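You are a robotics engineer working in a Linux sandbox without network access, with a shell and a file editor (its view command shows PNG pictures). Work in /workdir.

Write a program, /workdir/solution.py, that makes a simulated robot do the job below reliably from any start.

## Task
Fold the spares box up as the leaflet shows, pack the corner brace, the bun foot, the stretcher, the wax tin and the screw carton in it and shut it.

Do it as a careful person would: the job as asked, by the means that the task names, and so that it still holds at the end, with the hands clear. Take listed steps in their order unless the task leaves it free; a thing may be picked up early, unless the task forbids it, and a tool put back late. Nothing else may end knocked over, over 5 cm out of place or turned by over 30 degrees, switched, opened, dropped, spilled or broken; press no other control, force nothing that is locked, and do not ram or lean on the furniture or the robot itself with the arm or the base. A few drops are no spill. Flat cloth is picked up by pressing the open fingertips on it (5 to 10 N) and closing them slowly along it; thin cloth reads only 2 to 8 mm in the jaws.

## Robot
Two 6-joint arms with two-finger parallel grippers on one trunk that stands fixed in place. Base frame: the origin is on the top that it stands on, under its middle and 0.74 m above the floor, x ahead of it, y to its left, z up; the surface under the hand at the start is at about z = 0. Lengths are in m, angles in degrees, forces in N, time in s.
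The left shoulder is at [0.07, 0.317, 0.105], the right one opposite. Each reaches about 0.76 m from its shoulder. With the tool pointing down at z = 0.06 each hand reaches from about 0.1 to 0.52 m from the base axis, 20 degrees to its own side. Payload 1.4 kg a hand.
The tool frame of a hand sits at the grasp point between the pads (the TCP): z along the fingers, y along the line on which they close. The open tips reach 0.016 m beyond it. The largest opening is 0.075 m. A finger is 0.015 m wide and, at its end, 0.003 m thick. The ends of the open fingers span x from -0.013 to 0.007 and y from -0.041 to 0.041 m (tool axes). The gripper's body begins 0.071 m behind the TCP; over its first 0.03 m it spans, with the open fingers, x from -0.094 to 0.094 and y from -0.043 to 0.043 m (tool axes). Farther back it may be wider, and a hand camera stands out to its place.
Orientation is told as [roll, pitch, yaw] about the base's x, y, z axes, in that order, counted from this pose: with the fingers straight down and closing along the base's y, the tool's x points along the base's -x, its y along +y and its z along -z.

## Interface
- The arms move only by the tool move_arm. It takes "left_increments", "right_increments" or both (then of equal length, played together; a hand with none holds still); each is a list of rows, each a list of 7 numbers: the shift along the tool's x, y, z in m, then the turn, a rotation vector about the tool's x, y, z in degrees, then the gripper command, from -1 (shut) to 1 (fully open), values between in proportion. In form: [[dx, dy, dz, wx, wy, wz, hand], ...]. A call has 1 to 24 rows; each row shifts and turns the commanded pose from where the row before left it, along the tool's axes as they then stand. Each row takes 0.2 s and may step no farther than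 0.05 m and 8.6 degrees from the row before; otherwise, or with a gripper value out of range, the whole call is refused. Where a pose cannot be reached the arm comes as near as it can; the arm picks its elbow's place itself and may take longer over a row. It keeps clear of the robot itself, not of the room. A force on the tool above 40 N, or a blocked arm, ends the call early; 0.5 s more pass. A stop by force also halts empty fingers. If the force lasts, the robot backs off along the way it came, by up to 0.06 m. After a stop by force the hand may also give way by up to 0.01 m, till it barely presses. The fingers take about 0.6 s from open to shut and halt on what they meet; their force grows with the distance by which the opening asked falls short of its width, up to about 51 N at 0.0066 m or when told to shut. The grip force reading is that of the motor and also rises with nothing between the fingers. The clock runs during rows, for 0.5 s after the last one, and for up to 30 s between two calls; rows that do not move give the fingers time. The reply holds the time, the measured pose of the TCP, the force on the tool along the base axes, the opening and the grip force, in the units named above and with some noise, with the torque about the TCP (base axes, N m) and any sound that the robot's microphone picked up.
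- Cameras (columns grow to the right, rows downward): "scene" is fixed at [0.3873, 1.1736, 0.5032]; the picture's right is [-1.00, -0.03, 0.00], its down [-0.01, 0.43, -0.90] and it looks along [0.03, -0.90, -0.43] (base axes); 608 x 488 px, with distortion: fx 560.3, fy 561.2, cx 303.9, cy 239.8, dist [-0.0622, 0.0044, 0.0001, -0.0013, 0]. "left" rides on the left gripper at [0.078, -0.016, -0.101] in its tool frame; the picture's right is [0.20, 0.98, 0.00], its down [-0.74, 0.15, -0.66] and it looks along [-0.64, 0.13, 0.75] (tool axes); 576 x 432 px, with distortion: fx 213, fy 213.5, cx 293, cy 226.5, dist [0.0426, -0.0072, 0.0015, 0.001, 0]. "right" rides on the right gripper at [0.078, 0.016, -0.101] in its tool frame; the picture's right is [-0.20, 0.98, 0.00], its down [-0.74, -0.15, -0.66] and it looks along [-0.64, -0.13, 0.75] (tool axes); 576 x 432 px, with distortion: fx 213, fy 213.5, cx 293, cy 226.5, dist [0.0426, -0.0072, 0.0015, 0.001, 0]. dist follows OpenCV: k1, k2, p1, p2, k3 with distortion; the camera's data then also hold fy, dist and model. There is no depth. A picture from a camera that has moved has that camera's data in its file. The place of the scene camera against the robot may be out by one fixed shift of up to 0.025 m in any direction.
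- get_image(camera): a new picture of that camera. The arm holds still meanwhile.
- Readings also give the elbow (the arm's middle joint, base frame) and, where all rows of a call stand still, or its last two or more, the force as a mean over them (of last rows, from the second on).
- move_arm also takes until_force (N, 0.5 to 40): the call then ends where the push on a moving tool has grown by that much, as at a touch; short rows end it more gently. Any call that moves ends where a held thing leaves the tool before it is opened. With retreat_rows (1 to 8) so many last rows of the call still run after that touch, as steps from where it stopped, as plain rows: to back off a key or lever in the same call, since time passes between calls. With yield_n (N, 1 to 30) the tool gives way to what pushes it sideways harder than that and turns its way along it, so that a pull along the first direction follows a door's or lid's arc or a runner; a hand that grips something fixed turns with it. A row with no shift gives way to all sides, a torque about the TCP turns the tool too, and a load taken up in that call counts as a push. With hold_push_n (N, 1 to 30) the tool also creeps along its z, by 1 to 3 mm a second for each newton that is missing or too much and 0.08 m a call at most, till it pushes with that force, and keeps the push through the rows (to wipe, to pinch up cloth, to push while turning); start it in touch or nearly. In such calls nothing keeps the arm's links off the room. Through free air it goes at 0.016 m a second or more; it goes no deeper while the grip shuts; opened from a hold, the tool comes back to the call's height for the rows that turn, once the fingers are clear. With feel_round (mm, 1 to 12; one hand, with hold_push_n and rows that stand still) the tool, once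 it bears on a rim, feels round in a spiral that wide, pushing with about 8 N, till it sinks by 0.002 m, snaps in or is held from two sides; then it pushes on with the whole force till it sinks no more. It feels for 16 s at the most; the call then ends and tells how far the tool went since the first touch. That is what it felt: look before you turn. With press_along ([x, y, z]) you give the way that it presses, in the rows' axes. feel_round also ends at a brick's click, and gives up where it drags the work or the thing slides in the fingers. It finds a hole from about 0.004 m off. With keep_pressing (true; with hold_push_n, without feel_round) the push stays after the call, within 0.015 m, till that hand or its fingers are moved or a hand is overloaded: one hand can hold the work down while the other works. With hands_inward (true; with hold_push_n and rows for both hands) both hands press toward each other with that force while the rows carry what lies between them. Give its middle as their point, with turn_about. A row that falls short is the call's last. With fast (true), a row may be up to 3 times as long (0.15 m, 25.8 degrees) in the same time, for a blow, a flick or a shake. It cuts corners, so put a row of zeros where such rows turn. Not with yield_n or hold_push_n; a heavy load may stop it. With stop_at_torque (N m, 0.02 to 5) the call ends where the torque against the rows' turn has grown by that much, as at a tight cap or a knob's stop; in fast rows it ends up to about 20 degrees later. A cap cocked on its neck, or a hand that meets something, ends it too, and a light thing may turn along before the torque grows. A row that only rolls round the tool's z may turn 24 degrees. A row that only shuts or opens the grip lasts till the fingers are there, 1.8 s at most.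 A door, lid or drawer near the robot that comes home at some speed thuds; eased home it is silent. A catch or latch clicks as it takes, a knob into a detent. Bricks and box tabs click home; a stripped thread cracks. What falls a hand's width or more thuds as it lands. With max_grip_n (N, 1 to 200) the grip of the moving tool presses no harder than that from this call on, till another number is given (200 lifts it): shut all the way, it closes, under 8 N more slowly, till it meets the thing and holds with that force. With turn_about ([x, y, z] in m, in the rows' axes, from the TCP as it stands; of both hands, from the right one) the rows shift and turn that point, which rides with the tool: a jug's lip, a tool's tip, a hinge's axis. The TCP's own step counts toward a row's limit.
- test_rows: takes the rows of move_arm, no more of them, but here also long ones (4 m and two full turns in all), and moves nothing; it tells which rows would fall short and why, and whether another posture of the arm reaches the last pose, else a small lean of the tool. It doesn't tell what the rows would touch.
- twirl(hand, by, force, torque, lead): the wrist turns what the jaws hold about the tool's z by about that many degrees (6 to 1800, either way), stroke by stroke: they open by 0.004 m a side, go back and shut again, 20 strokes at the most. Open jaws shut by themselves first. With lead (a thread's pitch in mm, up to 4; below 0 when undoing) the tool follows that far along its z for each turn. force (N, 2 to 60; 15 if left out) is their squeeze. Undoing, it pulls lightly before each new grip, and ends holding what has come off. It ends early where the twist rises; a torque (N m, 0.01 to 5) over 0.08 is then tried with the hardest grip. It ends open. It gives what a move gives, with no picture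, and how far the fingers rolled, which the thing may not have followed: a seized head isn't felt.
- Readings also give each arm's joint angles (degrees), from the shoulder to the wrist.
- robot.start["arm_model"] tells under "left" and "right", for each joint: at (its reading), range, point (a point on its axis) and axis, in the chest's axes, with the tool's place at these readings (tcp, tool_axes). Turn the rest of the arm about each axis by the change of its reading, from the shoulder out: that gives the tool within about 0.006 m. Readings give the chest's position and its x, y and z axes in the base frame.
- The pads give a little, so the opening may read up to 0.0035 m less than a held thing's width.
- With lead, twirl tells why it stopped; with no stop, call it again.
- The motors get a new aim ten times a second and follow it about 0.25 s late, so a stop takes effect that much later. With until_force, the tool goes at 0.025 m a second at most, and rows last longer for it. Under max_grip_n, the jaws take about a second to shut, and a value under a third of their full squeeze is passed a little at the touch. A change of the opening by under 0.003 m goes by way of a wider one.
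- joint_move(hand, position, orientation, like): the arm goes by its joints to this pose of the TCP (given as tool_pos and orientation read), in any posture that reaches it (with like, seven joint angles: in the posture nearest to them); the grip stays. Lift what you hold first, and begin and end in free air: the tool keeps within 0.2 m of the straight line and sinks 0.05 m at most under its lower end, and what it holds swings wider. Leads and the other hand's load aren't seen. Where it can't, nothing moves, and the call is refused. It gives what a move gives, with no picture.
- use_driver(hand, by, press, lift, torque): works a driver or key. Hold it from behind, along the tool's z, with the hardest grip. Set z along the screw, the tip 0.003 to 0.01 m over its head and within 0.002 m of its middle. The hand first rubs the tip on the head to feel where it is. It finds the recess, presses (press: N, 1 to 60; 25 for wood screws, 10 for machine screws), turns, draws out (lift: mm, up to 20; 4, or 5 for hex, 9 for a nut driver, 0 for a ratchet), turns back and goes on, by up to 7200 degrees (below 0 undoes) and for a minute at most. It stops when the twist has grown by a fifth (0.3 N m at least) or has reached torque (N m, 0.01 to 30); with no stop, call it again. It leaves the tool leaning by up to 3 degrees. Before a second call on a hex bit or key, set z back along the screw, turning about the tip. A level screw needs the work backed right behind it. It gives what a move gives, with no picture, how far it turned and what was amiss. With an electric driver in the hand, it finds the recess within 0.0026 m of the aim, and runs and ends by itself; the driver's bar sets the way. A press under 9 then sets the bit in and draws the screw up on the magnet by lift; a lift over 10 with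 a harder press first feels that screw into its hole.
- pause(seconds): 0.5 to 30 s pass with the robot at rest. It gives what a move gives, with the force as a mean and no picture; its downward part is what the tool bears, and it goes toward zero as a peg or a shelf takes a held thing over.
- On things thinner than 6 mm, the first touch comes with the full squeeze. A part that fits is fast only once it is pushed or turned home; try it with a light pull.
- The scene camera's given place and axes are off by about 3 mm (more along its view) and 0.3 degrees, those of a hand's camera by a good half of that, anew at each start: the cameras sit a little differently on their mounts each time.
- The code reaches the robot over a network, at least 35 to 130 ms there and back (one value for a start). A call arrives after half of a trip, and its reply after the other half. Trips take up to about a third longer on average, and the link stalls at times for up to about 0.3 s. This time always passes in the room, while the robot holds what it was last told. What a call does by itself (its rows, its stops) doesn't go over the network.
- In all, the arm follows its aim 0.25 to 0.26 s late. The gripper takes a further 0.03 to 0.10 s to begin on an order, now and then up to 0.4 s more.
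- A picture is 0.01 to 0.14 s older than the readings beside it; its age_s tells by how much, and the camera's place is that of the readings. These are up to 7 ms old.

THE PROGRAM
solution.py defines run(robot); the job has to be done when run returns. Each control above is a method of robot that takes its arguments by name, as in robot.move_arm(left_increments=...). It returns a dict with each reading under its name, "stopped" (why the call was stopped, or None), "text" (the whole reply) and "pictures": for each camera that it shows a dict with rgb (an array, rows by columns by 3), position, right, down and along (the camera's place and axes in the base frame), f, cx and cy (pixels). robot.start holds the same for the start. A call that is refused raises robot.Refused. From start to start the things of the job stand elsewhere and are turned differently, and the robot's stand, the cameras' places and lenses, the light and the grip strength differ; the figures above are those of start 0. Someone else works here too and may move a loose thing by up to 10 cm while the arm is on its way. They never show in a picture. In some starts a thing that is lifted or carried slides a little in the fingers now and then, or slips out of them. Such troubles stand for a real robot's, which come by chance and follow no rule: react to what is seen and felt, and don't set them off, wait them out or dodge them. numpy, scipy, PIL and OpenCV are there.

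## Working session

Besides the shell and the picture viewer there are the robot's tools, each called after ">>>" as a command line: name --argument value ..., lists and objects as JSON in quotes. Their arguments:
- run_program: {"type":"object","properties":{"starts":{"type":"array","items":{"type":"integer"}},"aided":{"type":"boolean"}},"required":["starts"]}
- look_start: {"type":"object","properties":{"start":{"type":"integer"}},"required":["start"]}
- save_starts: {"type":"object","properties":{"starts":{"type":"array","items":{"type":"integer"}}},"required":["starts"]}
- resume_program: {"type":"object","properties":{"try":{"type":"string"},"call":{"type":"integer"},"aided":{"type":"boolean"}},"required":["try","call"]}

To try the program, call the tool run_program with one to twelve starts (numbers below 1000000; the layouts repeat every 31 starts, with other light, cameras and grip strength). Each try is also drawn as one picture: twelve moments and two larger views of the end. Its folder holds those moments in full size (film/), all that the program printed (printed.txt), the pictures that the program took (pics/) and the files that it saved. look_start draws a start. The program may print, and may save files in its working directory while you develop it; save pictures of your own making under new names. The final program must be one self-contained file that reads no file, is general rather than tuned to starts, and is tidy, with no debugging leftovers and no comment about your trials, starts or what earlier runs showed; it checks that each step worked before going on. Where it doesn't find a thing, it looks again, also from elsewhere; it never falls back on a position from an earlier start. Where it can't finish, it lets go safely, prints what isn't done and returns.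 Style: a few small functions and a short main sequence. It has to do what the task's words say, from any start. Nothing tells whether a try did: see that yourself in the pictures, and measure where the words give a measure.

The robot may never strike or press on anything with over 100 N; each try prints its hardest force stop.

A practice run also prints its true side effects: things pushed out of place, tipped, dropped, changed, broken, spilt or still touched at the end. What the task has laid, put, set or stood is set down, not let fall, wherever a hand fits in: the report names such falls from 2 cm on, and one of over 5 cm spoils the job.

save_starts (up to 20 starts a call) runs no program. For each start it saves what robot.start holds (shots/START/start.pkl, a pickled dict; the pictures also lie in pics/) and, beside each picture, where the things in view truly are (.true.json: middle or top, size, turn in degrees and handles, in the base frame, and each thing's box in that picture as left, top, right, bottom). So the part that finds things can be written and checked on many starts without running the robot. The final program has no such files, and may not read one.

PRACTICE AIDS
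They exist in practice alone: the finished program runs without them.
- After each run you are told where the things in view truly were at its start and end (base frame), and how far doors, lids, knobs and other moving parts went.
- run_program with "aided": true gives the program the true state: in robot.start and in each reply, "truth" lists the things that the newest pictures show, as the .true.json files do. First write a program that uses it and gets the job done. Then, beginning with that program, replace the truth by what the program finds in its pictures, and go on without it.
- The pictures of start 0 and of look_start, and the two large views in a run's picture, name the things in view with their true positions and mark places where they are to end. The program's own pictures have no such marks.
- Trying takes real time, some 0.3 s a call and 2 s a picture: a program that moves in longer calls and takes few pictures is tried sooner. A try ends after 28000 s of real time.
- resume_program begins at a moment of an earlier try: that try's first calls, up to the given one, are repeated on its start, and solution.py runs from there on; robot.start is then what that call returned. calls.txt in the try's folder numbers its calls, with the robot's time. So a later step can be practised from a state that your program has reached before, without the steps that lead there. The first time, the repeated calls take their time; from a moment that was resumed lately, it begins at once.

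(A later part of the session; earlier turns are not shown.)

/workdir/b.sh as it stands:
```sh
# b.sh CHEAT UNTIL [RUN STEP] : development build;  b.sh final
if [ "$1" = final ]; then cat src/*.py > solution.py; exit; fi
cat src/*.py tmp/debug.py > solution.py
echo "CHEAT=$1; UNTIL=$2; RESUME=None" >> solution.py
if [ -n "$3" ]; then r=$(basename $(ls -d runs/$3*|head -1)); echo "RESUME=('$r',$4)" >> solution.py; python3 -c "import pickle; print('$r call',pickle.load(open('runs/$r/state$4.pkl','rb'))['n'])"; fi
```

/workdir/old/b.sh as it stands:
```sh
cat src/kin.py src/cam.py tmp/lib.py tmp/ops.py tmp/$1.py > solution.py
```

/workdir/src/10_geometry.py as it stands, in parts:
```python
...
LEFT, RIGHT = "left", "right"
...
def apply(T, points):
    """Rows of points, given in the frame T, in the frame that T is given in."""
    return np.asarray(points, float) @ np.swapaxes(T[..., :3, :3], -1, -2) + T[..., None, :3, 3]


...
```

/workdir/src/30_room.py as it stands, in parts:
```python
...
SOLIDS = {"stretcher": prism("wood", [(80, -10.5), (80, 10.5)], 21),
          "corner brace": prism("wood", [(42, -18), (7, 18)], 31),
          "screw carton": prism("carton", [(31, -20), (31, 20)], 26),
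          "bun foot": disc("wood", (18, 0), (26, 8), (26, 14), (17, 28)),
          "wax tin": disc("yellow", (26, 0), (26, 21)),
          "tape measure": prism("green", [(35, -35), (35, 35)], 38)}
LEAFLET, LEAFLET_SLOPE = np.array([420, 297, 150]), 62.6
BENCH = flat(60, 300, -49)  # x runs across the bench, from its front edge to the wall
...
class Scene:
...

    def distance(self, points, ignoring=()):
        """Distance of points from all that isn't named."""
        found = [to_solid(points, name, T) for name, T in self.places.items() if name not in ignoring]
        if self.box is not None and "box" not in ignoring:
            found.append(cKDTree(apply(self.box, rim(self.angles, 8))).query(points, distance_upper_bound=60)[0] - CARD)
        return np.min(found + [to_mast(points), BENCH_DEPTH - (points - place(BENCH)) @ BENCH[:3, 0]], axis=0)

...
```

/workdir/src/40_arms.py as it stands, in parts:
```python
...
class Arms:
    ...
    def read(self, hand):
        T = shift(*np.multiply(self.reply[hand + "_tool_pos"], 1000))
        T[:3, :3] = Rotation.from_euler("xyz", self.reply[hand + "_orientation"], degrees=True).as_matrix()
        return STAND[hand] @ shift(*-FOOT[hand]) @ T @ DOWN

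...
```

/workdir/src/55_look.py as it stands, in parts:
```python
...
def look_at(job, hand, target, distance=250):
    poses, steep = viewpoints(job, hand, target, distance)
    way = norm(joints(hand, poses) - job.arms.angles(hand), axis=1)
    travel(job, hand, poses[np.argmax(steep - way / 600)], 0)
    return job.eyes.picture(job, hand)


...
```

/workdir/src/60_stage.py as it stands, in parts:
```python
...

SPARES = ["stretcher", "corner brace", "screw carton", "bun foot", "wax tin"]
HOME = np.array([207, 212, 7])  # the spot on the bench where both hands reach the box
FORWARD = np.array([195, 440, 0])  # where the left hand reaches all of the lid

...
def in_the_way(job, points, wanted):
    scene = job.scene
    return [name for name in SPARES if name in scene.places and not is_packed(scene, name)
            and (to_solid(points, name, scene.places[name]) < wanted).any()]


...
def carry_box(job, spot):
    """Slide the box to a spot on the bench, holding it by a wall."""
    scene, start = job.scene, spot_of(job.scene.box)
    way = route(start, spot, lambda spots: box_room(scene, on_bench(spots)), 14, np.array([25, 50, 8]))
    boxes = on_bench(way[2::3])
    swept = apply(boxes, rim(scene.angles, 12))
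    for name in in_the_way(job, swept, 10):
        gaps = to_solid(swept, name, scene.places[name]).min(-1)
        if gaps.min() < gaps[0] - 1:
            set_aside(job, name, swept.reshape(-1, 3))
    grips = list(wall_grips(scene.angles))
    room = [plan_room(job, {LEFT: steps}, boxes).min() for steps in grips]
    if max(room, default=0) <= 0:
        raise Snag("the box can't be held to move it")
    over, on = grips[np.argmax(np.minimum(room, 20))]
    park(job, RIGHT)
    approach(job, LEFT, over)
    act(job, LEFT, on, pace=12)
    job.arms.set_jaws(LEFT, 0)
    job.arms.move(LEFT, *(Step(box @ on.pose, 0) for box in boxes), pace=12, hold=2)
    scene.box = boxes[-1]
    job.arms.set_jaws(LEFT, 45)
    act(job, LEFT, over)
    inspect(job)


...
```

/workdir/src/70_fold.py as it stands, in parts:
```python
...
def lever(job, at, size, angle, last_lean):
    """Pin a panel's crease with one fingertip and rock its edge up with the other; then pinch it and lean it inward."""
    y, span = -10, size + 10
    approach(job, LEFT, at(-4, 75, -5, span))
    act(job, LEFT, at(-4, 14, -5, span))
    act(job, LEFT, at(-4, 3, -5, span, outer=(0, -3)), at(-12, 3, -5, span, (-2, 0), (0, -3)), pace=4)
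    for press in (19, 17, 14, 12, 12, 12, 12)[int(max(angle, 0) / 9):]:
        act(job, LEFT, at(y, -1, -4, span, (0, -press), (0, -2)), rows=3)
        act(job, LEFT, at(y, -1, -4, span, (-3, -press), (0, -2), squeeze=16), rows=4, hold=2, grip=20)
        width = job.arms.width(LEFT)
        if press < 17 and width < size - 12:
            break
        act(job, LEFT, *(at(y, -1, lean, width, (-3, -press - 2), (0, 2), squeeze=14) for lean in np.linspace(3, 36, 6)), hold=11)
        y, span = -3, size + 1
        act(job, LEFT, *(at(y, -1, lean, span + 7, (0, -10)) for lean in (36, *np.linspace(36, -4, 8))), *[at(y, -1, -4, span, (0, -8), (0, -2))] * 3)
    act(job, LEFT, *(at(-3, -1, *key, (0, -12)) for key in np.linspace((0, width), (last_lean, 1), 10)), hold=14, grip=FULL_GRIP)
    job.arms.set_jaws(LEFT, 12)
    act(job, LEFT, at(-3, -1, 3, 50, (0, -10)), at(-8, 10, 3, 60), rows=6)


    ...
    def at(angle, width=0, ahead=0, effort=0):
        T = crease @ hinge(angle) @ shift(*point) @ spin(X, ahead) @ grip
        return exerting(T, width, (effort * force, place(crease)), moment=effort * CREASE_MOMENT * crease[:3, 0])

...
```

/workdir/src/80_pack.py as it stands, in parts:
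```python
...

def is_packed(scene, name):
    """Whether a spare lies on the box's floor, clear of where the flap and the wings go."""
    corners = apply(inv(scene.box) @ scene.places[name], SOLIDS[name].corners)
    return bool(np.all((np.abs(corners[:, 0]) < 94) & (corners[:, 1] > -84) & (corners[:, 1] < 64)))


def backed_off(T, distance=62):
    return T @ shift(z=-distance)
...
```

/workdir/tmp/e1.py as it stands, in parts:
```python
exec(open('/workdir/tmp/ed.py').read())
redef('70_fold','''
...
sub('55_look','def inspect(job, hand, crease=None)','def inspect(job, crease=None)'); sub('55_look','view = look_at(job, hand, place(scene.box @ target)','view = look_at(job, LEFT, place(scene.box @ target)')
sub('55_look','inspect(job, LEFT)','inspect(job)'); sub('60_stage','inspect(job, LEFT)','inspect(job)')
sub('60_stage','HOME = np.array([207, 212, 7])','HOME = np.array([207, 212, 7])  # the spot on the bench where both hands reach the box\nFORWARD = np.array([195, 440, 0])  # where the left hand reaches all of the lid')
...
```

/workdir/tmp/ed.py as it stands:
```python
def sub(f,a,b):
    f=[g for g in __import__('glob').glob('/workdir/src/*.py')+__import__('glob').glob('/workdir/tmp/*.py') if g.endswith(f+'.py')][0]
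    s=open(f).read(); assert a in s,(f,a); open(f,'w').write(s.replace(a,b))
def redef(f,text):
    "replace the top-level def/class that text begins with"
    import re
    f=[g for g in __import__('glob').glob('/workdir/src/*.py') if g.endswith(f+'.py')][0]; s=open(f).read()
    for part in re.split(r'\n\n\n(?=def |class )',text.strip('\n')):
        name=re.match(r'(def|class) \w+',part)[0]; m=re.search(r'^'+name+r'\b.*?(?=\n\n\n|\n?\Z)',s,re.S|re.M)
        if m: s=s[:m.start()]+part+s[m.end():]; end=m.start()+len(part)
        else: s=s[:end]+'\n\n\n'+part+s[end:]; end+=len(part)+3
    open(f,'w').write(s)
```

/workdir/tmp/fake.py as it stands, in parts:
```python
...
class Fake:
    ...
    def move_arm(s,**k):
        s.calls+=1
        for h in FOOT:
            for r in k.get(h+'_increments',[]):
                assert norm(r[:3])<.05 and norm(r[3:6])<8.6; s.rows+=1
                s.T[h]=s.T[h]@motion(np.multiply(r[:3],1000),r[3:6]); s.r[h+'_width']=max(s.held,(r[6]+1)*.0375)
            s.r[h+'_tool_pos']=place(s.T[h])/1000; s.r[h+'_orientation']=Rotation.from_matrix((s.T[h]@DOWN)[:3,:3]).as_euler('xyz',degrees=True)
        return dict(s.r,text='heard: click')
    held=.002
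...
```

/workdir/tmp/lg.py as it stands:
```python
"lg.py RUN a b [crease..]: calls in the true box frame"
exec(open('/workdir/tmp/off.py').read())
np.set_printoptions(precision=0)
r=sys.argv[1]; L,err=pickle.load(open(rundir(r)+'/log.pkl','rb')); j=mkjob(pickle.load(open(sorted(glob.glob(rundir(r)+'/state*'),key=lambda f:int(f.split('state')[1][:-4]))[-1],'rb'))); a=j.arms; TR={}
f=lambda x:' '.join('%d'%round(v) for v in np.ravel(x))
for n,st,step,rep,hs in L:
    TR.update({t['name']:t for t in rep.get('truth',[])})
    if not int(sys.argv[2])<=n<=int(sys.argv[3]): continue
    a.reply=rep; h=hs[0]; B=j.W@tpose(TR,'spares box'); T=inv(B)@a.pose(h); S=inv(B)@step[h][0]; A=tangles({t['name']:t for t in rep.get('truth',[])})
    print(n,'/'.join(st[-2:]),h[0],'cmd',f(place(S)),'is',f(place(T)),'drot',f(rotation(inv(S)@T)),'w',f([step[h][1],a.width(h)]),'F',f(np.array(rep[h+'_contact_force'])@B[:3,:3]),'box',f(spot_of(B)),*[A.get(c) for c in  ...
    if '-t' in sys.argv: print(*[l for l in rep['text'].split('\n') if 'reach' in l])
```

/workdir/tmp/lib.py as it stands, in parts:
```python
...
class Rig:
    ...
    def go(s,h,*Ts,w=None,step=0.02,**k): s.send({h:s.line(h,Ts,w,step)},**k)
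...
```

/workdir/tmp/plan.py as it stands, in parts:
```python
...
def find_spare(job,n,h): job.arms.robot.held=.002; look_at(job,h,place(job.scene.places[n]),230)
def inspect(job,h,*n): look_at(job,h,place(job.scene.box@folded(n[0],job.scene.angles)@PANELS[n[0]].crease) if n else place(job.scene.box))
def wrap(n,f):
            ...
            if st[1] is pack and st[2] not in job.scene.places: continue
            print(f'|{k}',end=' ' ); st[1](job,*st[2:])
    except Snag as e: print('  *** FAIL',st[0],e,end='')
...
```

```bash
cd /workdir; python3 tmp/lg.py 80.3 192 222 'right side' -q | cut -c1-170; python3 tmp/lg.py 80.8 186 196 'right side' -q| cut -c1-170; python3 tmp/lg.py 80.3 120 145 'left side' | cut -c1-170
```

```text
192 approach/travel l cmd -128 35 72 is -128 34 72 drot 0 0 0 w 61 62 F -1 -1 0 box 202 210 8 0.2 q 23 -18 129 47 5 -26
194 fold_up/lever l cmd -127 39 11 is -127 39 12 drot 0 0 0 w 61 62 F 0 1 0 box 202 210 8 0.2 q 23 -13 140 31 5 -24
195 fold_up/lever l cmd -119 39 0 is -127 36 4 drot -1 0 1 w 61 62 F -4 -3 10 box 202 210 8 0.2 q 22 -11 140 31 6 -25
196 fold_up/lever l cmd -121 39 -3 is -129 30 -1 drot -2 2 1 w 61 61 F 2 -2 29 box 202 210 8 0.2 q 21 -10 140 32 7 -26
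197 fold_up/lever l cmd -121 36 -3 is -126 34 4 drot -1 0 0 w 45 56 F -1 -1 3 box 201 210 7 0.2 q 21 -11 140 31 7 -26
198 let_go l cmd -130 35 4 is -131 36 4 drot 0 0 0 w 45 45 F -1 -1 0 box 206 210 7 0.4 q 21 -11 140 31 7 -25
199 let_go r cmd 252 -373 287 is 252 -373 287 drot 0 0 0 w 0 0 F 0 0 0 box 206 210 7 0.3 q 32 -20 85 75 0 0
200 let_go/set_jaws l cmd -132 35 4 is -132 35 4 drot 0 0 0 w 65 65 F 0 -1 2 box 208 210 7 0.1 q 21 -10 140 31 7 -25
201 let_go l cmd -132 36 115 is -133 33 111 drot 0 1 0 w 65 65 F 0 0 -1 box 208 210 7 0.1 q 21 -15 118 58 7 -25
202 look_at/travel l cmd -54 -33 120 is -55 -35 119 drot -1 1 0 w 0 0 F -1 -1 0 box 208 210 7 0.1 q 23 -4 114 69 -27 -32
204 approach/travel l cmd -127 37 72 is -126 37 72 drot 0 0 -1 w 61 61 F 0 0 0 box 208 210 7 0.1 q 22 -16 128 47 5 -26
206 fold_up/lever l cmd -127 38 11 is -127 39 13 drot 0 0 0 w 61 61 F 1 1 0 box 208 210 7 0.1 q 22 -12 139 31 5 -25
207 fold_up/lever l cmd -119 38 0 is -126 35 4 drot -2 0 1 w 61 62 F -2 -3 10 box 208 210 7 0.1 q 20 -10 140 31 7 -26
208 fold_up/lever l cmd -121 38 -3 is -128 27 -1 drot -2 2 1 w 61 61 F 1 -2 25 box 208 210 7 0.1 q 19 -9 140 32 8 -26
209 fold_up/lever l cmd -123 35 -3 is -126 33 3 drot -1 0 1 w 45 54 F -3 -1 3 box 208 211 6 0.5 q 20 -10 139 30 7 -26
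210 let_go l cmd -131 32 3 is -131 33 4 drot 0 0 0 w 45 45 F 0 0 0 box 213 210 5 0.5 q 20 -10 139 31 7 -26
211 let_go r cmd 259 -363 287 is 259 -363 287 drot 0 0 0 w 0 0 F 0 0 0 box 213 210 5 0.5 q 32 -20 85 75 0 0
212 let_go/set_jaws l cmd -131 32 3 is -129 32 4 drot 0 0 0 w 65 65 F 1 0 1 box 213 210 5 0.4 q 20 -10 139 31 7 -26
213 let_go l cmd -131 33 115 is -130 31 112 drot 0 1 0 w 65 65 F 0 -1 -1 box 213 210 5 0.4 q 20 -14 117 58 7 -26
214 look_at/travel l cmd -53 -35 120 is -52 -36 119 drot 0 1 0 w 0 0 F 0 0 -1 box 213 210 5 0.4 q 22 -4 113 68 -27 -34
216 approach/travel l cmd -128 35 72 is -126 35 73 drot 0 0 0 w 61 61 F 0 1 1 box 213 210 5 0.4 q 21 -15 127 47 5 -25
218 fold_up/lever l cmd -127 38 11 is -127 39 12 drot 0 0 0 w 61 61 F -1 0 1 box 213 210 5 0.4 q 21 -10 138 31 5 -24
219 fold_up/lever l cmd -119 38 0 is -125 35 4 drot -2 0 0 w 61 61 F -4 -1 8 box 213 210 5 0.4 q 19 -9 138 30 7 -25
220 fold_up/lever l cmd -121 38 -3 is -129 29 -1 drot -2 2 1 w 61 60 F 2 -1 26 box 213 210 5 0.4 q 19 -8 139 31 7 -25
221 fold_up/lever l cmd -119 40 -3 is -125 32 -1 drot -1 2 1 w 45 53 F -3 -1 27 box 211 210 6 0.3 q 19 -8 138 31 7 -25
222 fold_up/lever l cmd -110 40 15 is -119 37 19 drot -2 1 2 w 39 47 F -2 1 21 box 211 210 6 41.8 q -3 20 113 62 41 -45
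186 fold_up/lever l cmd -128 39 11 is -127 37 11 drot 0 0 0 w 61 61 F 0 -1 1 box 199 209 7 0.1 q 25 -14 141 32 4 -22
187 fold_up/lever l cmd -120 39 0 is -126 34 3 drot -1 1 0 w 61 61 F -4 -3 7 box 199 209 7 0.1 q 24 -13 142 31 5 -23
188 fold_up/lever l cmd -122 39 -3 is -131 29 -3 drot -2 2 1 w 61 61 F 1 -1 26 box 199 209 7 0.1 q 23 -12 142 31 7 -23
189 fold_up/lever l cmd -121 39 -3 is -127 29 -3 drot -1 2 1 w 45 51 F -3 -1 27 box 197 209 7 0.2 q 23 -12 142 31 6 -23
190 fold_up/lever l cmd -111 39 14 is -119 34 17 drot -1 1 1 w 37 47 F -5 0 20 box 197 209 7 41.5 q -1 17 117 61 40 -45
191 fold_up/lever l cmd -123 38 -3 is -130 41 2 drot -1 -1 0 w 52 52 F -4 -2 17 box 196 210 7 14.4 q 24 -12 142 29 7 -22
192 fold_up/lever l cmd -123 38 -3 is -132 37 -2 drot -2 0 0 w 52 52 F -2 0 22 box 196 210 7 12.5 q 24 -12 142 29 7 -22
193 fold_up/lever l cmd -123 38 -3 is -127 38 -1 drot -1 0 0 w 36 47 F -5 0 21 box 196 210 7 12.5 q 24 -12 142 29 6 -22
194 fold_up/lever l cmd -116 38 13 is -119 42 17 drot -1 -1 0 w 33 46 F -3 1 20 box 196 210 7 53.5 q 0 15 118 58 42 -43
195 fold_up/lever l cmd -123 38 -3 is -128 41 1 drot -1 -1 0 w 52 54 F -1 0 14 box 196 210 7 23.5 q 24 -12 142 29 7 -22
196 fold_up/lever l cmd -123 38 -3 is -129 40 -1 drot -2 0 0 w 52 52 F 0 0 20 box 196 210 7 23.5 q 24 -12 142 29 7 -22
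120 let_go l cmd 57 8 115 is 57 6 113 drot 0 0 0 w 20 20 F 0 1 -1 box 132 161 -7 44.9
121 look_at/travel l cmd -43 -47 113 is -42 -46 113 drot 0 0 0 w 0 0 F -1 0 -2 box 132 161 -7 44.9
123 approach/travel l cmd 128 38 72 is 126 36 72 drot 0 0 0 w 61 61 F 0 0 0 box 132 161 -7 44.9
125 fold_up/lever l cmd 130 38 11 is 129 38 13 drot 0 0 0 w 61 61 F 0 0 1 box 132 161 -7 44.9
126 fold_up/lever l cmd 122 38 0 is 124 36 4 drot 0 0 0 w 61 61 F 3 0 5 box 132 161 -7 44.9
127 fold_up/lever l cmd 124 38 -3 is 127 35 3 drot 1 1 -1 w 61 60 F -1 -1 18 box 132 161 -7 44.9
128 fold_up/lever l cmd 120 39 -3 is 119 37 3 drot 1 1 -1 w 45 46 F 1 -1 16 box 136 162 -8 45.0
129 fold_up/lever l cmd 107 39 13 is 107 36 13 drot 0 1 -1 w 32 31 F 3 1 13 box 137 161 -8 91.1
130 fold_up/lever l cmd 121 38 -3 is 125 37 3 drot 1 0 0 w 52 53 F 0 0 14 box 137 162 -8 57.2
131 fold_up/lever l cmd 121 38 -3 is 125 36 2 drot 1 0 0 w 52 53 F -1 -1 16 box 137 162 -8 57.2
132 fold_up/lever l cmd 118 38 -3 is 117 36 3 drot 0 0 0 w 36 36 F 2 0 16 box 140 162 -8 57.0
133 fold_up/lever l cmd 91 38 -1 is 99 36 3 drot 1 0 1 w 0 2 F 2 -1 16 box 141 161 -8 98.4
134 lever/set_jaws l cmd 92 37 -1 is 102 36 5 drot 2 0 1 w 12 11 F 1 0 15 box 140 162 -8 89.5
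135 fold_up/lever l cmd 115 36 15 is 115 35 13 drot 0 0 0 w 55 58 F -1 -1 -1 box 137 162 -7 57.3
136 fold_up l cmd 96 36 19 is 97 38 18 drot 0 0 0 w 75 75 F 1 2 1 box 127 161 -6 57.4
137 fold_up l cmd 96 36 10 is 97 36 15 drot 0 0 0 w 73 75 F 0 -2 20 box 125 162 -6 58.7
138 fold_up l cmd 77 36 8 is 101 37 23 drot -8 -1 2 w 30 67 F 1 -1 1 box 122 161 -5 60.4
139 let_go l cmd 120 37 23 is 123 38 25 drot 0 0 0 w 30 30 F 1 0 0 box 104 159 -3 55.9
140 let_go r cmd 412 -266 287 is 412 -266 287 drot 0 0 0 w 0 0 F -1 0 1 box 104 159 -3 55.9
141 let_go/set_jaws l cmd 120 37 23 is 121 37 23 drot 0 0 0 w 50 50 F 0 0 -1 box 104 159 -3 55.8
142 let_go l cmd 123 38 115 is 123 39 112 drot -1 0 0 w 50 50 F 1 0 -1 box 104 159 -3 55.8
143 look_at/travel l cmd 39 -43 133 is 40 -44 131 drot 0 1 0 w 0 0 F 0 0 -1 box 104 159 -3 55.8
145 approach/travel l cmd 128 37 72 is 129 36 74 drot 0 0 1 w 61 61 F -1 0 -1 box 104 159 -3 55.8
```

```bash
cd /workdir; python3 - <<'EOF'
exec(open('/workdir/tmp/ed.py').read())
sub('70_fold','at(y, -1,','at(y, 2,'); sub('70_fold','(19, 17, 14, 12, 12, 12, 12)','(20, 18, 15, 13, 13, 13, 13)')
sub('60_stage','[195, 440, 0]','[185, 440, 3]')
sub('plan','def inspect(job,h,*n): look_at(job,h,','def inspect(job,*n): look_at(job,LEFT,')
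sub('plan',"print(f'|{k}',end=' ' );","print(f'|{k}',end=' ' ); job.tried=[];")
EOF
sed -i "s/text='heard: click'/text='heard: click click'/" tmp/fake.py
(OMP_NUM_THREADS=1 python3 tmp/plan.py '[3]' -v & OMP_NUM_THREADS=1 python3 tmp/plan.py '[9]' -v > tmp/o2.txt; wait; cat tmp/o2.txt) | sed "s/np.int64//g; s/ //g"; sh b.sh 1 None
```

```text
3[155.151.-9.]|0|1(-35,12,180)|2CARRY[207.212.7.]|3(35,22,0)|4((30,-245,125,25),25,(-90,10))|5((30,-245,125,25),0,(90,0))|6((50,-262,100,35),0,(-90,10))|7((30,-245,125,25),25,(90,0))|8foo:l(15,12,0)|9((30,-245,125,25),)|10str:l(skew0lean12)|11bra:l|12car:rcar:l|13foo:l|14tin:r|15CARRY[185.440.3.]|16bra:l(skew0lean-24)car:l(skew0lean12)tin:l(35,0,180)|17foo:l(35,22,0)***FAILfoldtherightwingthereisnoclearway[357c705scpu54]
9[162.174.17.]|0|1(35,-10,180)|2bra:lCARRY[207.212.7.]|3(35,22,0)|4((30,-245,125,25),25,(-90,10))|5((30,-245,125,25),0,(90,0))|6((50,-262,100,35),0,(-90,10))|7((30,-245,125,25),25,(90,0))|8(15,12,0)|9((30,-245,125,25),)|10str:l|11bra:l(skew0lean12)|12car:r(skew0lean-12)|13foo:l|14tin:r|15CARRY[185.440.3.]|16bra:l(skew0lean-24)car:l(skew0lean12)tin:l(35,0,180)***FAILfoldtheleftwingthereisnoclearway[301c618scpu52]
```

```bash
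cd /workdir; python3 - <<'EOF'
exec(open('/workdir/tmp/ed.py').read())
sub('80_pack','''def is_packed(scene, name):
    """Whether a spare lies on the box's floor, clear of where the flap and the wings go."""
    corners = apply(inv(scene.box) @ scene.places[name], SOLIDS[name].corners)
    return bool(np.all((np.abs(corners[:, 0]) < 94) & (corners[:, 1] > -84) & (corners[:, 1] < 64)))


''','')
sub('30_room','''    def distance(self, points''','''    def is_packed(self, name):
        """Whether a spare lies on the box's floor, clear of where the flap and the wings go."""
        if name not in self.places:
            return False
        corners = apply(inv(self.box) @ self.places[name], SOLIDS[name].corners)
        return bool(np.all((np.abs(corners[:, 0]) < 94) & (corners[:, 1] > -84) & (corners[:, 1] < 64)))

    def move_box(self, box):
        for name in filter(self.is_packed, SPARES):
            self.places[name] = box @ inv(self.box) @ self.places[name]
        self.box = box

    def distance(self, points''')
sub('60_stage','SPARES = ["stretcher", "corner brace", "screw carton", "bun foot", "wax tin"]\n','')
sub('30_room','LEAFLET, LEAFLET_SLOPE =','SPARES = ["stretcher", "corner brace", "screw carton", "bun foot", "wax tin"]\nLEAFLET, LEAFLET_SLOPE =')
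sub('60_stage','is_packed(scene, name)','scene.is_packed(name)'); sub('80_pack','is_packed(scene, name)','scene.is_packed(name)')
sub('60_stage','scene.box = boxes[-1]','scene.move_box(boxes[-1])'); sub('55_look','    scene.box = box\n','    scene.move_box(box)\n')
EOF
(OMP_NUM_THREADS=1 python3 tmp/plan.py '[6]' & OMP_NUM_THREADS=1 python3 tmp/plan.py '[9]' -v > tmp/o2.txt; wait; cat tmp/o2.txt) | sed "s/np.int64//g; s/ //g"; sh b.sh 1 None
```

```text
6[108.198.20.]|0|1|2CARRY[203.214.6.]|3|4|5|6|7|8|9|10str:l|11bra:l|12car:rcar:l|13foo:l|14tin:r|15CARRY[185.440.3.]|16|17|18|19CARRY[207.212.7.]|20CARRY[207.230.8.][362c734scpu37]
9[162.174.17.]|0|1(35,-10,180)|2bra:lCARRY[207.212.7.]|3(35,22,0)|4((30,-245,125,25),25,(-90,10))|5((30,-245,125,25),0,(90,0))|6((50,-262,100,35),0,(-90,10))|7((30,-245,125,25),25,(90,0))|8(15,12,0)|9((30,-245,125,25),)|10str:l|11bra:l(skew0lean12)|12car:r(skew0lean-12)|13foo:l|14tin:r|15CARRY[185.440.3.]|16(35,0,180)|17(35,22,0)|18(-35,22,180)|19CARRY[207.212.7.]|20(90,50)[357c739scpu33]
```

>>> run_program --starts '[6,9,11,12]' --aided true

```text
start 6: the program ran to its end; ended at 1088 s after 465 calls; force stops 2, the hardest at 40 N; side effects: spares roll is still touched; spares inner is still touched; spares lid is still touched; spares right front ear is still touched; picture: runs/081_start6/film.png
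truly, at the start (base frame, m): spares box middle [0.28, 0.348, 0.002], turned 151.0 degrees; corner brace middle [0.375, 0.608, 0.016], turned -49.0 degrees; spares box inside top [0.279, 0.346, 0.003], turned 151.0 degrees; bun foot middle [0.585, 0.419, 0.014], turned -146.0 degrees; stretcher middle [0.566, 0.662, 0.011], turned -163.0 degrees; wax tin middle [0.316, -0.171, 0.011], turned -132.0 degrees; screw carton middle [0.223, -0.184, 0.013], turned -130.0 degrees; spares box right front ear middle [0.221, 0.505, 0.002], turned to -0.0 degrees (shut 90.0, open 0.0); spares box right side middle [0.168, 0.409, 0.002], turned to 0.0 degrees (shut 90.0, open 0.0); spares box front wall middle [0.332, 0.444, 0.002], turned to -0.0 degrees (shut 90.0, open 0.0); spares box wall top middle [0.346, 0.469, 0.002], turned to -0.0 degrees (shut 90.0, open 0.0); tape measure middle [0.198, -0.071, 0.019], turned -49.0 degrees; spares box inner wall middle [0.36, 0.494, 0.002], turned to -0.0 degrees (shut 90.0, open 0.0); spares box right back ear middle [0.116, 0.313, 0.002], turned to 0.0 degrees (shut 90.0, open 0.0); spares box back wall middle [0.227, 0.252, 0.002], turned to -0.0 degrees (shut 90.0, open 0.0); leaflet middle [0.522, 0.025, 0.133], turned -131.0 degrees
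truly, at the end (base frame, m): spares box middle [0.347, 0.229, 0.004], turned 130.0 degrees; corner brace middle [0.375, 0.608, 0.016], turned -49.0 degrees; spares box inside top [0.346, 0.228, 0.005], turned 130.0 degrees; bun foot middle [0.585, 0.419, 0.014], turned -146.0 degrees; stretcher middle [0.566, 0.662, 0.011], turned -163.0 degrees; wax tin middle [0.316, -0.171, 0.011], turned -132.0 degrees; screw carton middle [0.223, -0.184, 0.013], turned -130.0 degrees; spares box lid middle [0.184, 0.09, 0.001], turned to -0.0 degrees (shut 90.0, open 0.0); spares box right front ear middle [0.352, 0.346, 0.042], turned to 89.4 degrees (shut 90.0, open 0.0); spares box wall top middle [0.411, 0.283, 0.061], turned to 8.7 degrees (shut 90.0, open 0.0); spares box front wall middle [0.411, 0.283, 0.032], turned to 88.0 degrees (shut 90.0, open 0.0); spares box inner wall middle [0.405, 0.278, 0.088], turned to 8.7 degrees (shut 90.0, open 0.0); spares box lid flap middle [0.108, 0.025, 0.002], turned to 0.5 degrees (shut 90.0, open 0.0); spares box right side middle [0.274, 0.314, 0.027], turned to 64.5 degrees (shut 90.0, open 0.0); spares box left lid wing middle [0.257, -0.001, 0.002], turned to 1.1 degrees (shut 90.0, open 0.0); spares box back wall middle [0.264, 0.158, 0.001], turned to 1.6 degrees (shut 90.0, open 0.0)
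truly, parts that move: spares box right front ear turns from 90 (shut) to 0 (open) degrees: -0 at the start, -10.5 to 147.2 on the way, 89.4 at the end; spares box right side turns from 90 (shut) to 0 (open) degrees: 0 at the start, 0 to 139.7 on the way, 64.5 at the end; spares box front wall turns from 90 (shut) to 0 (open) degrees: -0 at the start, -0.7 to 107.9 on the way, 88 at the end; spares box wall top turns from 90 (shut) to 0 (open) degrees: -0 at the start, -1.9 to 34.5 on the way, 8.7 at the end; spares box inner wall turns from 90 (shut) to 0 (open) degrees: -0 at the start, -5.7 to 114.9 on the way, 8.7 at the end; spares box right back ear turns from 90 (shut) to 0 (open) degrees: 0 at the start, -10.5 to 166.1 on the way, 90.5 at the end; spares box back wall turns from 90 (shut) to 0 (open) degrees: -0 at the start, -2.4 to 5.3 on the way, 1.6 at the end; spares box left front ear turns from 90 (shut) to 0 (open) degrees: -0 at the start, -28 to 137.5 on the way, 88 at the end
|0@0 <stretcher 61 err[-2.  0.] 0 s0.51 t0> |1@63 (0,0,180) Trying again: the left arm fell short (stopped in row 9 (left hand): the force on the tool passed its limit at 40 N (the readings are from after the stop)).
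(15,0,180) <box 98 err[-1.  3.] -0.7 s0.33> LS=82/85.8 |2@123 CARRY[205. 213.   5.]->[202. 207.   6.] |3@132 (35,22,0) <box 167 err[ -1. -13.] 1.1 s0.63> RS=77/79.9 |4@167 ((30,-245,125,25),25,(-90,0)) LFE=80/78.0 |5@182 ((30,-245,125,25),0,(90,0)) RFE=80/77.3 |6@193 ((50,-262,100,35),0,(-90,10)) LBE=88/85.3 Trying again: the left back ear stands at only 85 degrees.
((30,-245,100,25),0,(-90,0)) LBE=90/88.4 |7@233 ((30,-245,100,25),25,(90,12)) RBE=92/90.6 |8@244 CARRY[220. 193.   1.]->[225. 195.   1.] (-15,12,0) IW=46/49.3 |9@290 ((30,-245,125,25),) Trying again: the left arm fell short (stopped in row 22 (left hand): the force on the tool passed its limit at 40 N (the readings are from after the stop)).
((30,-245,100,25),) Trying again: the inner wall didn't roll in.
((50,-262,100,35),) Trying again: the tabs didn't click into their slots.
<box 395 err[ 7. -1.] -1.5 s0.46> ((-10,-230,140,25),) <box 401 err[ 1. -6.] 0.2 s0.31> Trying again: the inner wall didn't roll in.
<box 420 err[ 9. -2.] -0.9 s0.47> ((30,-245,125,25),) <box 428 err[-1. -1.] 0.8 s0.31> Trying again: the inner wall didn't roll in.
<box 447 err[ 11. -14.] -0.3 s0.40> ((30,-245,100,25),) <box 449 err[-5.  2.] -0.7 s0.33> <box 453 err[-6. -4.] 2.3 s0.26> FAILED lock the front wall the inner wall didn't roll in

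start 9: the program ran to its end; ended at 1084 s after 447 calls; force stops 1, the hardest at 40 N; side effects: spares lid is still touched; picture: runs/081_start9/film.png
truly, at the start (base frame, m): spares box middle [0.298, 0.292, 0.002], turned 148.0 degrees; corner brace middle [0.446, 0.502, 0.016], turned 102.0 degrees; spares box inside top [0.297, 0.29, 0.003], turned 148.0 degrees; bun foot middle [0.375, 0.575, 0.014], turned -26.0 degrees; stretcher middle [0.582, 0.545, 0.011], turned -96.0 degrees; wax tin middle [0.248, -0.187, 0.011], turned 151.0 degrees; screw carton middle [0.334, -0.248, 0.013], turned 13.0 degrees; spares box right front ear middle [0.247, 0.452, 0.002], turned to -0.0 degrees (shut 90.0, open 0.0); spares box right side middle [0.189, 0.358, 0.002], turned to 0.0 degrees (shut 90.0, open 0.0); tape measure middle [0.163, -0.106, 0.019], turned -49.0 degrees; spares box wall top middle [0.371, 0.41, 0.002], turned to -0.0 degrees (shut 90.0, open 0.0); spares box inner wall middle [0.385, 0.434, 0.002], turned to -0.0 degrees (shut 90.0, open 0.0); spares box front wall middle [0.355, 0.385, 0.002], turned to -0.0 degrees (shut 90.0, open 0.0); spares box right back ear middle [0.132, 0.265, 0.002], turned to 0.0 degrees (shut 90.0, open 0.0); spares box left lid wing middle [0.283, 0.045, 0.002], turned to 0.0 degrees (shut 90.0, open 0.0); spares box lid flap middle [0.132, 0.024, 0.002], turned to 0.0 degrees (shut 90.0, open 0.0)
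truly, at the end (base frame, m): spares box middle [0.321, 0.203, 0.002], turned 132.0 degrees; corner brace middle [0.459, 0.541, 0.016], turned 11.0 degrees; spares box inside top [0.32, 0.202, 0.003], turned 132.0 degrees; bun foot middle [0.375, 0.575, 0.014], turned -26.0 degrees; stretcher middle [0.582, 0.545, 0.011], turned -96.0 degrees; wax tin middle [0.248, -0.187, 0.011], turned 151.0 degrees; screw carton middle [0.334, -0.248, 0.013], turned 13.0 degrees; spares box lid flap middle [0.087, -0.006, 0.002], turned to 0.8 degrees (shut 90.0, open 0.0); spares box lid middle [0.161, 0.061, 0.001], turned to 0.0 degrees (shut 90.0, open 0.0); spares box left lid wing middle [0.237, -0.029, 0.002], turned to 0.9 degrees (shut 90.0, open 0.0); tape measure middle [0.163, -0.106, 0.019], turned -49.0 degrees; spares box left back ear middle [0.317, 0.086, 0.036], turned to 88.2 degrees (shut 90.0, open 0.0); spares box right back ear middle [0.204, 0.214, 0.036], turned to 90.7 degrees (shut 90.0, open 0.0); spares box left side middle [0.395, 0.12, 0.025], turned to 67.6 degrees (shut 90.0, open 0.0); spares box right side middle [0.247, 0.287, 0.025], turned to 66.6 degrees (shut 90.0, open 0.0); spares box back wall middle [0.239, 0.13, 0.002], turned to -0.1 degrees (shut 90.0, open 0.0)
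truly, parts that move: spares box right front ear turns from 90 (shut) to 0 (open) degrees: -0 at the start, -16.7 to 136.6 on the way, 64 at the end; spares box right side turns from 90 (shut) to 0 (open) degrees: 0 at the start, 0 to 142.4 on the way, 66.6 at the end; spares box wall top turns from 90 (shut) to 0 (open) degrees: -0 at the start, -2.5 to 61.4 on the way, 17.4 at the end; spares box inner wall turns from 90 (shut) to 0 (open) degrees: -0 at the start, -3.2 to 115.8 on the way, 60.4 at the end; spares box front wall turns from 90 (shut) to 0 (open) degrees: -0 at the start, -2 to 102.4 on the way, 12.3 at the end; spares box right back ear turns from 90 (shut) to 0 (open) degrees: 0 at the start, -16.6 to 167.4 on the way, 90.7 at the end; spares box left lid wing turns from 90 (shut) to 0 (open) degrees: 0 at the start, 0 to 1.4 on the way, 0.9 at the end; spares box lid flap turns from 90 (shut) to 0 (open) degrees: 0 at the start, 0 to 1.1 on the way, 0.8 at the end
|0@0 |1@66 (-15,0,180) LS=82/84.1 |2@99 pick CB:l s0 l0 w36 CARRY[207. 212.   7.]->[203. 206.   7.] |3@124 (35,22,0) Trying again: the left arm fell short (stopped in row 2 (left hand): the force on the tool passed its limit at 40 N (the readings are from after the stop)).
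(15,22,0) RS=80/81.6 |4@166 ((30,-245,125,25),25,(-90,0)) LFE=81/78.0 |5@182 ((30,-245,125,25),0,(90,0)) RFE=82/77.5 |6@193 ((50,-262,100,35),0,(-90,0)) <box 200 err[ 3. -5.] -3.1 s0.55> LBE=91/88.6 |7@209 ((30,-245,125,25),25,(90,0)) RBE=94/90.8 |8@228 (0,12,0) IW=44/50.4 |9@260 ((30,-245,125,25),) Trying again: the left arm fell short (stopped in row 20 (left hand): the arm was blocked).
<box 290 err[ 6. -1.] -1.3 s0.45> ((30,-245,100,25),) <box 296 err[-0.  1.] 0.4 s0.30> Trying again: the inner wall didn't roll in.
((-10,-230,140,25),) <box 323 err[-3.  3.] 1.1 s0.27> Trying again: the tabs didn't click into their slots.
<box 367 err[ 8. -4.] -1.6 s0.50> ((30,-245,125,25),) <box 373 err[2. 0.] -0.2 s0.26> Trying again: the inner wall didn't roll in.
<box 392 err[ 6. -2.] -1.9 s0.51> ((30,-245,100,25),) <box 398 err[1. 5.] -0.8 s0.26> Trying again: the tabs didn't click into their slots.
<box 443 err[10. -4.] -2.4 s0.44> ((50,-262,100,35),) !447 ["right: row 10 (row 10: the arm would meet the robot's body; short by 0.008 m and 2.0 degrees)"]
FAILED lock the front wall the right arm fell short (out of reach)

start 11: the program ran to its end; ended at 1972 s after 783 calls; force stops 3, the hardest at 40 N; side effects: none; picture: runs/081_start11/film.png
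truly, at the start (base frame, m): spares box middle [0.27, 0.351, 0.002], turned 157.0 degrees; corner brace middle [0.382, 0.618, 0.016], turned 133.0 degrees; spares box inside top [0.27, 0.35, 0.003], turned 157.0 degrees; bun foot middle [0.538, 0.541, 0.014], turned 51.0 degrees; stretcher middle [0.537, 0.691, 0.011], turned -36.0 degrees; wax tin middle [0.177, -0.201, 0.011], turned 173.0 degrees; screw carton middle [0.361, -0.128, 0.013], turned 165.0 degrees; spares box right front ear middle [0.197, 0.502, 0.002], turned to -0.0 degrees (shut 90.0, open 0.0); spares box right side middle [0.153, 0.401, 0.002], turned to 0.0 degrees (shut 90.0, open 0.0); spares box wall top middle [0.325, 0.479, 0.002], turned to -0.0 degrees (shut 90.0, open 0.0); spares box front wall middle [0.313, 0.452, 0.002], turned to -0.0 degrees (shut 90.0, open 0.0); spares box inner wall middle [0.336, 0.505, 0.002], turned to -0.0 degrees (shut 90.0, open 0.0); tape measure middle [0.198, -0.071, 0.019], turned -49.0 degrees; spares box right back ear middle [0.111, 0.3, 0.002], turned to 0.0 degrees (shut 90.0, open 0.0); spares box back wall middle [0.228, 0.25, 0.002], turned to -0.0 degrees (shut 90.0, open 0.0); spares box left front ear middle [0.43, 0.403, 0.002], turned to -0.0 degrees (shut 90.0, open 0.0)
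truly, at the end (base frame, m): spares box middle [0.392, 0.347, 0.002], turned 170.0 degrees; corner brace middle [0.461, 0.396, 0.019], turned 170.0 degrees; spares box inside top [0.392, 0.345, 0.003], turned 170.0 degrees; bun foot middle [0.337, 0.372, 0.017], turned 114.0 degrees; stretcher middle [0.408, 0.311, 0.014], turned -7.0 degrees; wax tin middle [0.392, 0.348, 0.014], turned -92.0 degrees; screw carton middle [0.472, 0.345, 0.016], turned 83.0 degrees; spares box right back ear middle [0.295, 0.286, 0.036], turned to 96.7 degrees (shut 90.0, open 0.0); spares box right lid wing middle [0.254, 0.215, 0.106], turned to 41.9 degrees (shut 90.0, open 0.0); spares box right side middle [0.283, 0.367, 0.025], turned to 67.6 degrees (shut 90.0, open 0.0); spares box lid middle [0.362, 0.185, 0.097], turned to 33.8 degrees (shut 90.0, open 0.0); spares box back wall middle [0.373, 0.242, 0.014], turned to 29.1 degrees (shut 90.0, open 0.0); spares box lid flap middle [0.36, 0.169, 0.174], turned to 97.9 degrees (shut 90.0, open 0.0); spares box right front ear middle [0.325, 0.447, 0.036], turned to 77.7 degrees (shut 90.0, open 0.0); spares box left back ear middle [0.458, 0.253, 0.034], turned to 92.0 degrees (shut 90.0, open 0.0); spares box left lid wing middle [0.475, 0.173, 0.105], turned to 37.6 degrees (shut 90.0, open 0.0)
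truly, parts that move: spares box right front ear turns from 90 (shut) to 0 (open) degrees: -0 at the start, -22.4 to 137.1 on the way, 77.7 at the end; spares box right side turns from 90 (shut) to 0 (open) degrees: 0 at the start, 0 to 144.4 on the way, 67.6 at the end; spares box wall top turns from 90 (shut) to 0 (open) degrees: -0 at the start, -1.4 to 89.3 on the way, 39.1 at the end; spares box front wall turns from 90 (shut) to 0 (open) degrees: -0 at the start, -0.9 to 90.7 on the way, 13.3 at the end; spares box inner wall turns from 90 (shut) to 0 (open) degrees: -0 at the start, -0 to 127.3 on the way, 60.5 at the end; spares box right back ear turns from 90 (shut) to 0 (open) degrees: 0 at the start, -22.4 to 167.3 on the way, 96.7 at the end; spares box back wall turns from 90 (shut) to 0 (open) degrees: -0 at the start, -3 to 85.1 on the way, 29.1 at the end; spares box left front ear turns from 90 (shut) to 0 (open) degrees: -0 at the start, -22 to 137.2 on the way, 76.8 at the end
0/78.1 |6@225 ((50,-262,100,35),0,(-90,0)) <box 232 err[ 4. -8.] -3.7 s0.56> LBE=92/89.6 |7@241 ((30,-245,125,25),25,(90,0)) RBE=92/90.3 |8@260 (-15,12,0) IW=46/49.9 |9@291 ((30,-245,100,25),) !314 ['heard: click, click']
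FW=89/89.4 |10@319 <stretcher 321 err[-2.  2.] 0 s0.45 t0> <stretcher 323 err[-2.  4.] 4 s0.50 t0> pick STR:l s0 l24 w18 Trying again: it slipped from the fingers.
<stretcher 337 err[-1.  1.] -0 s0.44 t0> pick STR:l s0 l12 w18 |11@353 pick CB:l s0 l12 w37 |12@370 pick SC:r s0 l0 w40 pick SC:l s0 l0 w40 |13@408 pick BF:l s0 l0 w50 |14@425 <wax tin 428 err[ 1. -2.] 0 s0.49 t0> <wax tin 430 err[ 3. -2.] 0 s0.49 t0> Trying again: the wax tin isn't gripped right.
<wax tin 443 err[91.  3.] 0 s0.00 t0> !446 ["right: row 4 (row 4: the arm would meet the robot's body; short by 0.007 m and 0.0 degrees)"]
Trying again: the right arm fell short (out of reach).
pick WT:r s0 l0 w50 |15@472 CARRY[185. 440.   3.]->[187. 437.   2.] |16@484 (35,0,180) LW=88/91.3 |17@518 (35,22,0) RW=93/91.3 |18@548 (-35,22,180) FLA=96/99.8 |19@579 CARRY[207. 212.   7.]->[208. 213.   8.] |20@589 (-90,50) Trying again: the right arm fell short (stopped in row 20 (right hand): the arm was blocked (hand on something outside)).
(90,0) Trying again: the right arm fell short (stopped in row 13 (right hand): the arm was blocked (hand on something outside)).
<box 641 err[  2. -57.] -2.3 s0.38> CARRY[207. 268.  19.]->[207. 276.  19.] CARRY[208. 258.  17.]->[207. 264.  17.] (-90,0) Trying again: the right arm fell short (stopped in row 20 (right hand): the arm was blocked (hand on something outside)).
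<box 684 err[-94. -94.] -9.5 s0.11> CARRY[187. 242.  16.]->[186. 249.  17.] (-90,25) Trying again: the right arm fell short (stopped in row 20 (right hand): the arm was blocked (hand on something outside)).
<box 718 err[  5. -51.] -3.9 s0.30> <box 720 err[  3. -12.] -0.3 s0.32> <box 727 err[ 5. 42.] 1.0 s0.33> CARRY[174. 250.  21.]->[190. 217.  21.] (-90,-25) Trying again: the right arm fell short (stopped in row 20 (right hand): the arm was blocked (hand on something outside)).
<box 755 err[  3. -51.] -11.4 s0.16> <box 758 err[8. 5.] 2.6 s0.35> <box 765 err[-106.  -15.] -19.1 s0.16> CARRY[138. 229.  24.]->[180. 285.  39.] <box 767 err[9. 5.] 1.7 s0.38> <box 774 err[-109.  -15.] -18.4 s0.16> CARRY[138. 229.  24.]->[180. 285.  39.] <box 776 err[9. 6.] 1.7 s0.38> <box 783 err[-78. -29.] -15.3 s0.11> CARRY[138. 229.  24.]->[180. 285.  39.] FAILED shut the lid the hands have no room for it

start 12: the program ran to its end; ended at 1730 s after 706 calls; force stops 0; side effects: none; picture: runs/081_start12/film.png
truly, at the start (base frame, m): spares box middle [0.29, 0.249, 0.002], turned 135.0 degrees; corner brace middle [0.36, 0.546, 0.016], turned 82.0 degrees; spares box inside top [0.289, 0.248, 0.003], turned 135.0 degrees; bun foot middle [0.587, 0.372, 0.014], turned -113.0 degrees; stretcher middle [0.558, 0.469, 0.011], turned -125.0 degrees; wax tin middle [0.279, -0.292, 0.011], turned -35.0 degrees; screw carton middle [0.327, -0.146, 0.013], turned -122.0 degrees; spares box right front ear middle [0.277, 0.416, 0.002], turned to -0.0 degrees (shut 90.0, open 0.0); spares box right side middle [0.199, 0.338, 0.002], turned to 0.0 degrees (shut 90.0, open 0.0); tape measure middle [0.128, -0.141, 0.019], turned -49.0 degrees; spares box right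 back ear middle [0.123, 0.26, 0.002], turned to 0.0 degrees (shut 90.0, open 0.0); spares box front wall middle [0.367, 0.327, 0.002], turned to -0.0 degrees (shut 90.0, open 0.0); spares box wall top middle [0.387, 0.348, 0.002], turned to -0.0 degrees (shut 90.0, open 0.0); spares box left lid wing middle [0.221, 0.012, 0.002], turned to 0.0 degrees (shut 90.0, open 0.0); spares box inner wall middle [0.407, 0.368, 0.002], turned to -0.0 degrees (shut 90.0, open 0.0); spares box left back ear middle [0.304, 0.082, 0.002], turned to 0.0 degrees (shut 90.0, open 0.0)
truly, at the end (base frame, m): spares box middle [0.376, 0.301, 0.002], turned 169.0 degrees; corner brace middle [0.437, 0.351, 0.019], turned -5.0 degrees; spares box inside top [0.376, 0.3, 0.003], turned 169.0 degrees; bun foot middle [0.326, 0.335, 0.017], turned 27.0 degrees; stretcher middle [0.392, 0.264, 0.014], turned 175.0 degrees; wax tin middle [0.366, 0.301, 0.014], turned 90.0 degrees; screw carton middle [0.45, 0.301, 0.016], turned -95.0 degrees; spares box lid middle [0.345, 0.15, 0.101], turned to 40.8 degrees (shut 90.0, open 0.0); spares box lid flap middle [0.344, 0.144, 0.179], turned to 100.3 degrees (shut 90.0, open 0.0); spares box right back ear middle [0.274, 0.244, 0.037], turned to 98.2 degrees (shut 90.0, open 0.0); spares box left back ear middle [0.444, 0.207, 0.036], turned to 93.6 degrees (shut 90.0, open 0.0); spares box back wall middle [0.355, 0.197, 0.014], turned to 29.6 degrees (shut 90.0, open 0.0); spares box right lid wing middle [0.238, 0.183, 0.109], turned to 42.3 degrees (shut 90.0, open 0.0); spares box right side middle [0.265, 0.324, 0.024], turned to 61.7 degrees (shut 90.0, open 0.0); spares box left side middle [0.485, 0.28, 0.025], turned to 67.2 degrees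 (shut 90.0, open 0.0); spares box left lid wing middle [0.458, 0.138, 0.109], turned to 38.8 degrees (shut 90.0, open 0.0)
truly, parts that move: spares box right front ear turns from 90 (shut) to 0 (open) degrees: -0 at the start, -3.9 to 135.6 on the way, 76.7 at the end; spares box right side turns from 90 (shut) to 0 (open) degrees: 0 at the start, 0 to 136.4 on the way, 61.7 at the end; spares box right back ear turns from 90 (shut) to 0 (open) degrees: 0 at the start, -3.8 to 168 on the way, 98.2 at the end; spares box front wall turns from 90 (shut) to 0 (open) degrees: -0 at the start, -0.7 to 91.4 on the way, 12.9 at the end; spares box wall top turns from 90 (shut) to 0 (open) degrees: -0 at the start, -2.1 to 88.2 on the way, 37.9 at the end; spares box left lid wing turns from 90 (shut) to 0 (open) degrees: 0 at the start, 0 to 160.2 on the way, 38.8 at the end; spares box inner wall turns from 90 (shut) to 0 (open) degrees: -0 at the start, -0 to 126.3 on the way, 59.6 at the end; spares box left back ear turns from 90 (shut) to 0 (open) degrees: 0 at the start, -13.4 to 162.1 on the way, 93.6 at the end
4 t0> |1@64 (-35,0,180) LS=80/81.6 |2@100 Trying again: the stretcher isn't gripped right.
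<stretcher 117 err[ 80. -22.] -25 s0.24 t0> pick STR:l s0 l-12 w18 CARRY[207. 212.   7.]->[206. 207.   7.] |3@142 (35,22,0) RS=75/77.4 |4@176 ((30,-245,125,25),25,(-90,10)) LFE=80/78.1 |5@192 ((30,-245,125,25),0,(90,0)) RFE=78/76.9 |6@203 ((50,-262,100,35),0,(-90,0)) LBE=92/89.5 |7@219 ((30,-245,125,25),25,(90,0)) RBE=92/90.4 |8@238 (0,12,0) IW=46/49.4 |9@270 ((30,-245,125,25),) !293 ['heard: click, click']
FW=90/89.5 |10@298 <stretcher 300 err[5. 1.] -3 s0.53 t0> pick STR:l s0 l0 w19 |11@315 pick CB:l s0 l0 w36 |12@332 pick SC:r s0 l-12 w42 |13@353 pick BF:l s0 l0 w50 |14@372 pick WT:r s0 l0 w50 <wax tin 391 err[ 6. -4.] 0 s0.89 t0> |15@391 <box 395 err[1. 5.] -2.7 s0.55> CARRY[185. 440.   3.]->[189. 438.   2.] |16@403 (35,0,180) LW=88/91.8 |17@433 (35,22,0) RW=90/91.9 |18@463 (-35,22,180) FLA=97/99.7 |19@497 <box 499 err[-0.  7.] -2.9 s0.55> CARRY[207. 212.   7.]->[210. 217.   8.] |20@507 (90,25) Trying again: the right arm fell short (stopped in row 20 (right hand): the arm was blocked (hand on something outside)).
<box 535 err[0. 1.] -2.3 s0.44> (90,0) Trying again: the right arm fell short (stopped in row 20 (right hand): the arm was blocked (hand on something outside)).
<box 562 err[-81. -29.] -20.1 s0.09> CARRY[220. 261.  21.]->[220. 265.  21.] (-90,0) Trying again: the right arm fell short (stopped in row 13 (right hand): the arm was blocked (hand on something outside)).
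<box 596 err[   2. -106.] -3.2 s0.27> CARRY[194. 268.  26.]->[192. 274.  25.] <box 614 err[4. 4.] -0.8 s0.33> CARRY[189. 261.  25.]->[189. 270.  26.] (-90,-25) Trying again: the right arm fell short (stopped in row 20 (right hand): the arm was blocked (hand on something outside)).
<box 640 err[ -88. -110.] -12.7 s0.11> <box 642 err[ 6. -3.] -0.1 s0.27> <box 650 err[ 2. 44.] -0.7 s0.28> CARRY[178. 244.  31.]->[209. 213.  32.] (90,-25) <box 653 err[-11.   5.] 0.6 s0.39> Trying again: the right arm fell short (stopped in row 20 (right hand): the arm was blocked (hand on something outside)).
<box 678 err[13.  6.] -5.4 s0.29> <box 681 err[10.  6.] 2.1 s0.32> <box 688 err[ 6. 32.] -18.0 s0.23> CARRY[180. 230.  33.]->[206. 236.  38.] <box 690 err[10.  5.] 1.8 s0.33> <box 697 err[-17.  38.] -13.6 s0.23> CARRY[180. 231.  33.]->[206. 236.  38.] <box 699 err[11.  6.] 1.6 s0.33> <box 706 err[-18.  39.] -14.3 s0.24> CARRY[180. 231.  33.]->[206. 236.  38.] FAILED shut the lid the hands have no room for it
```

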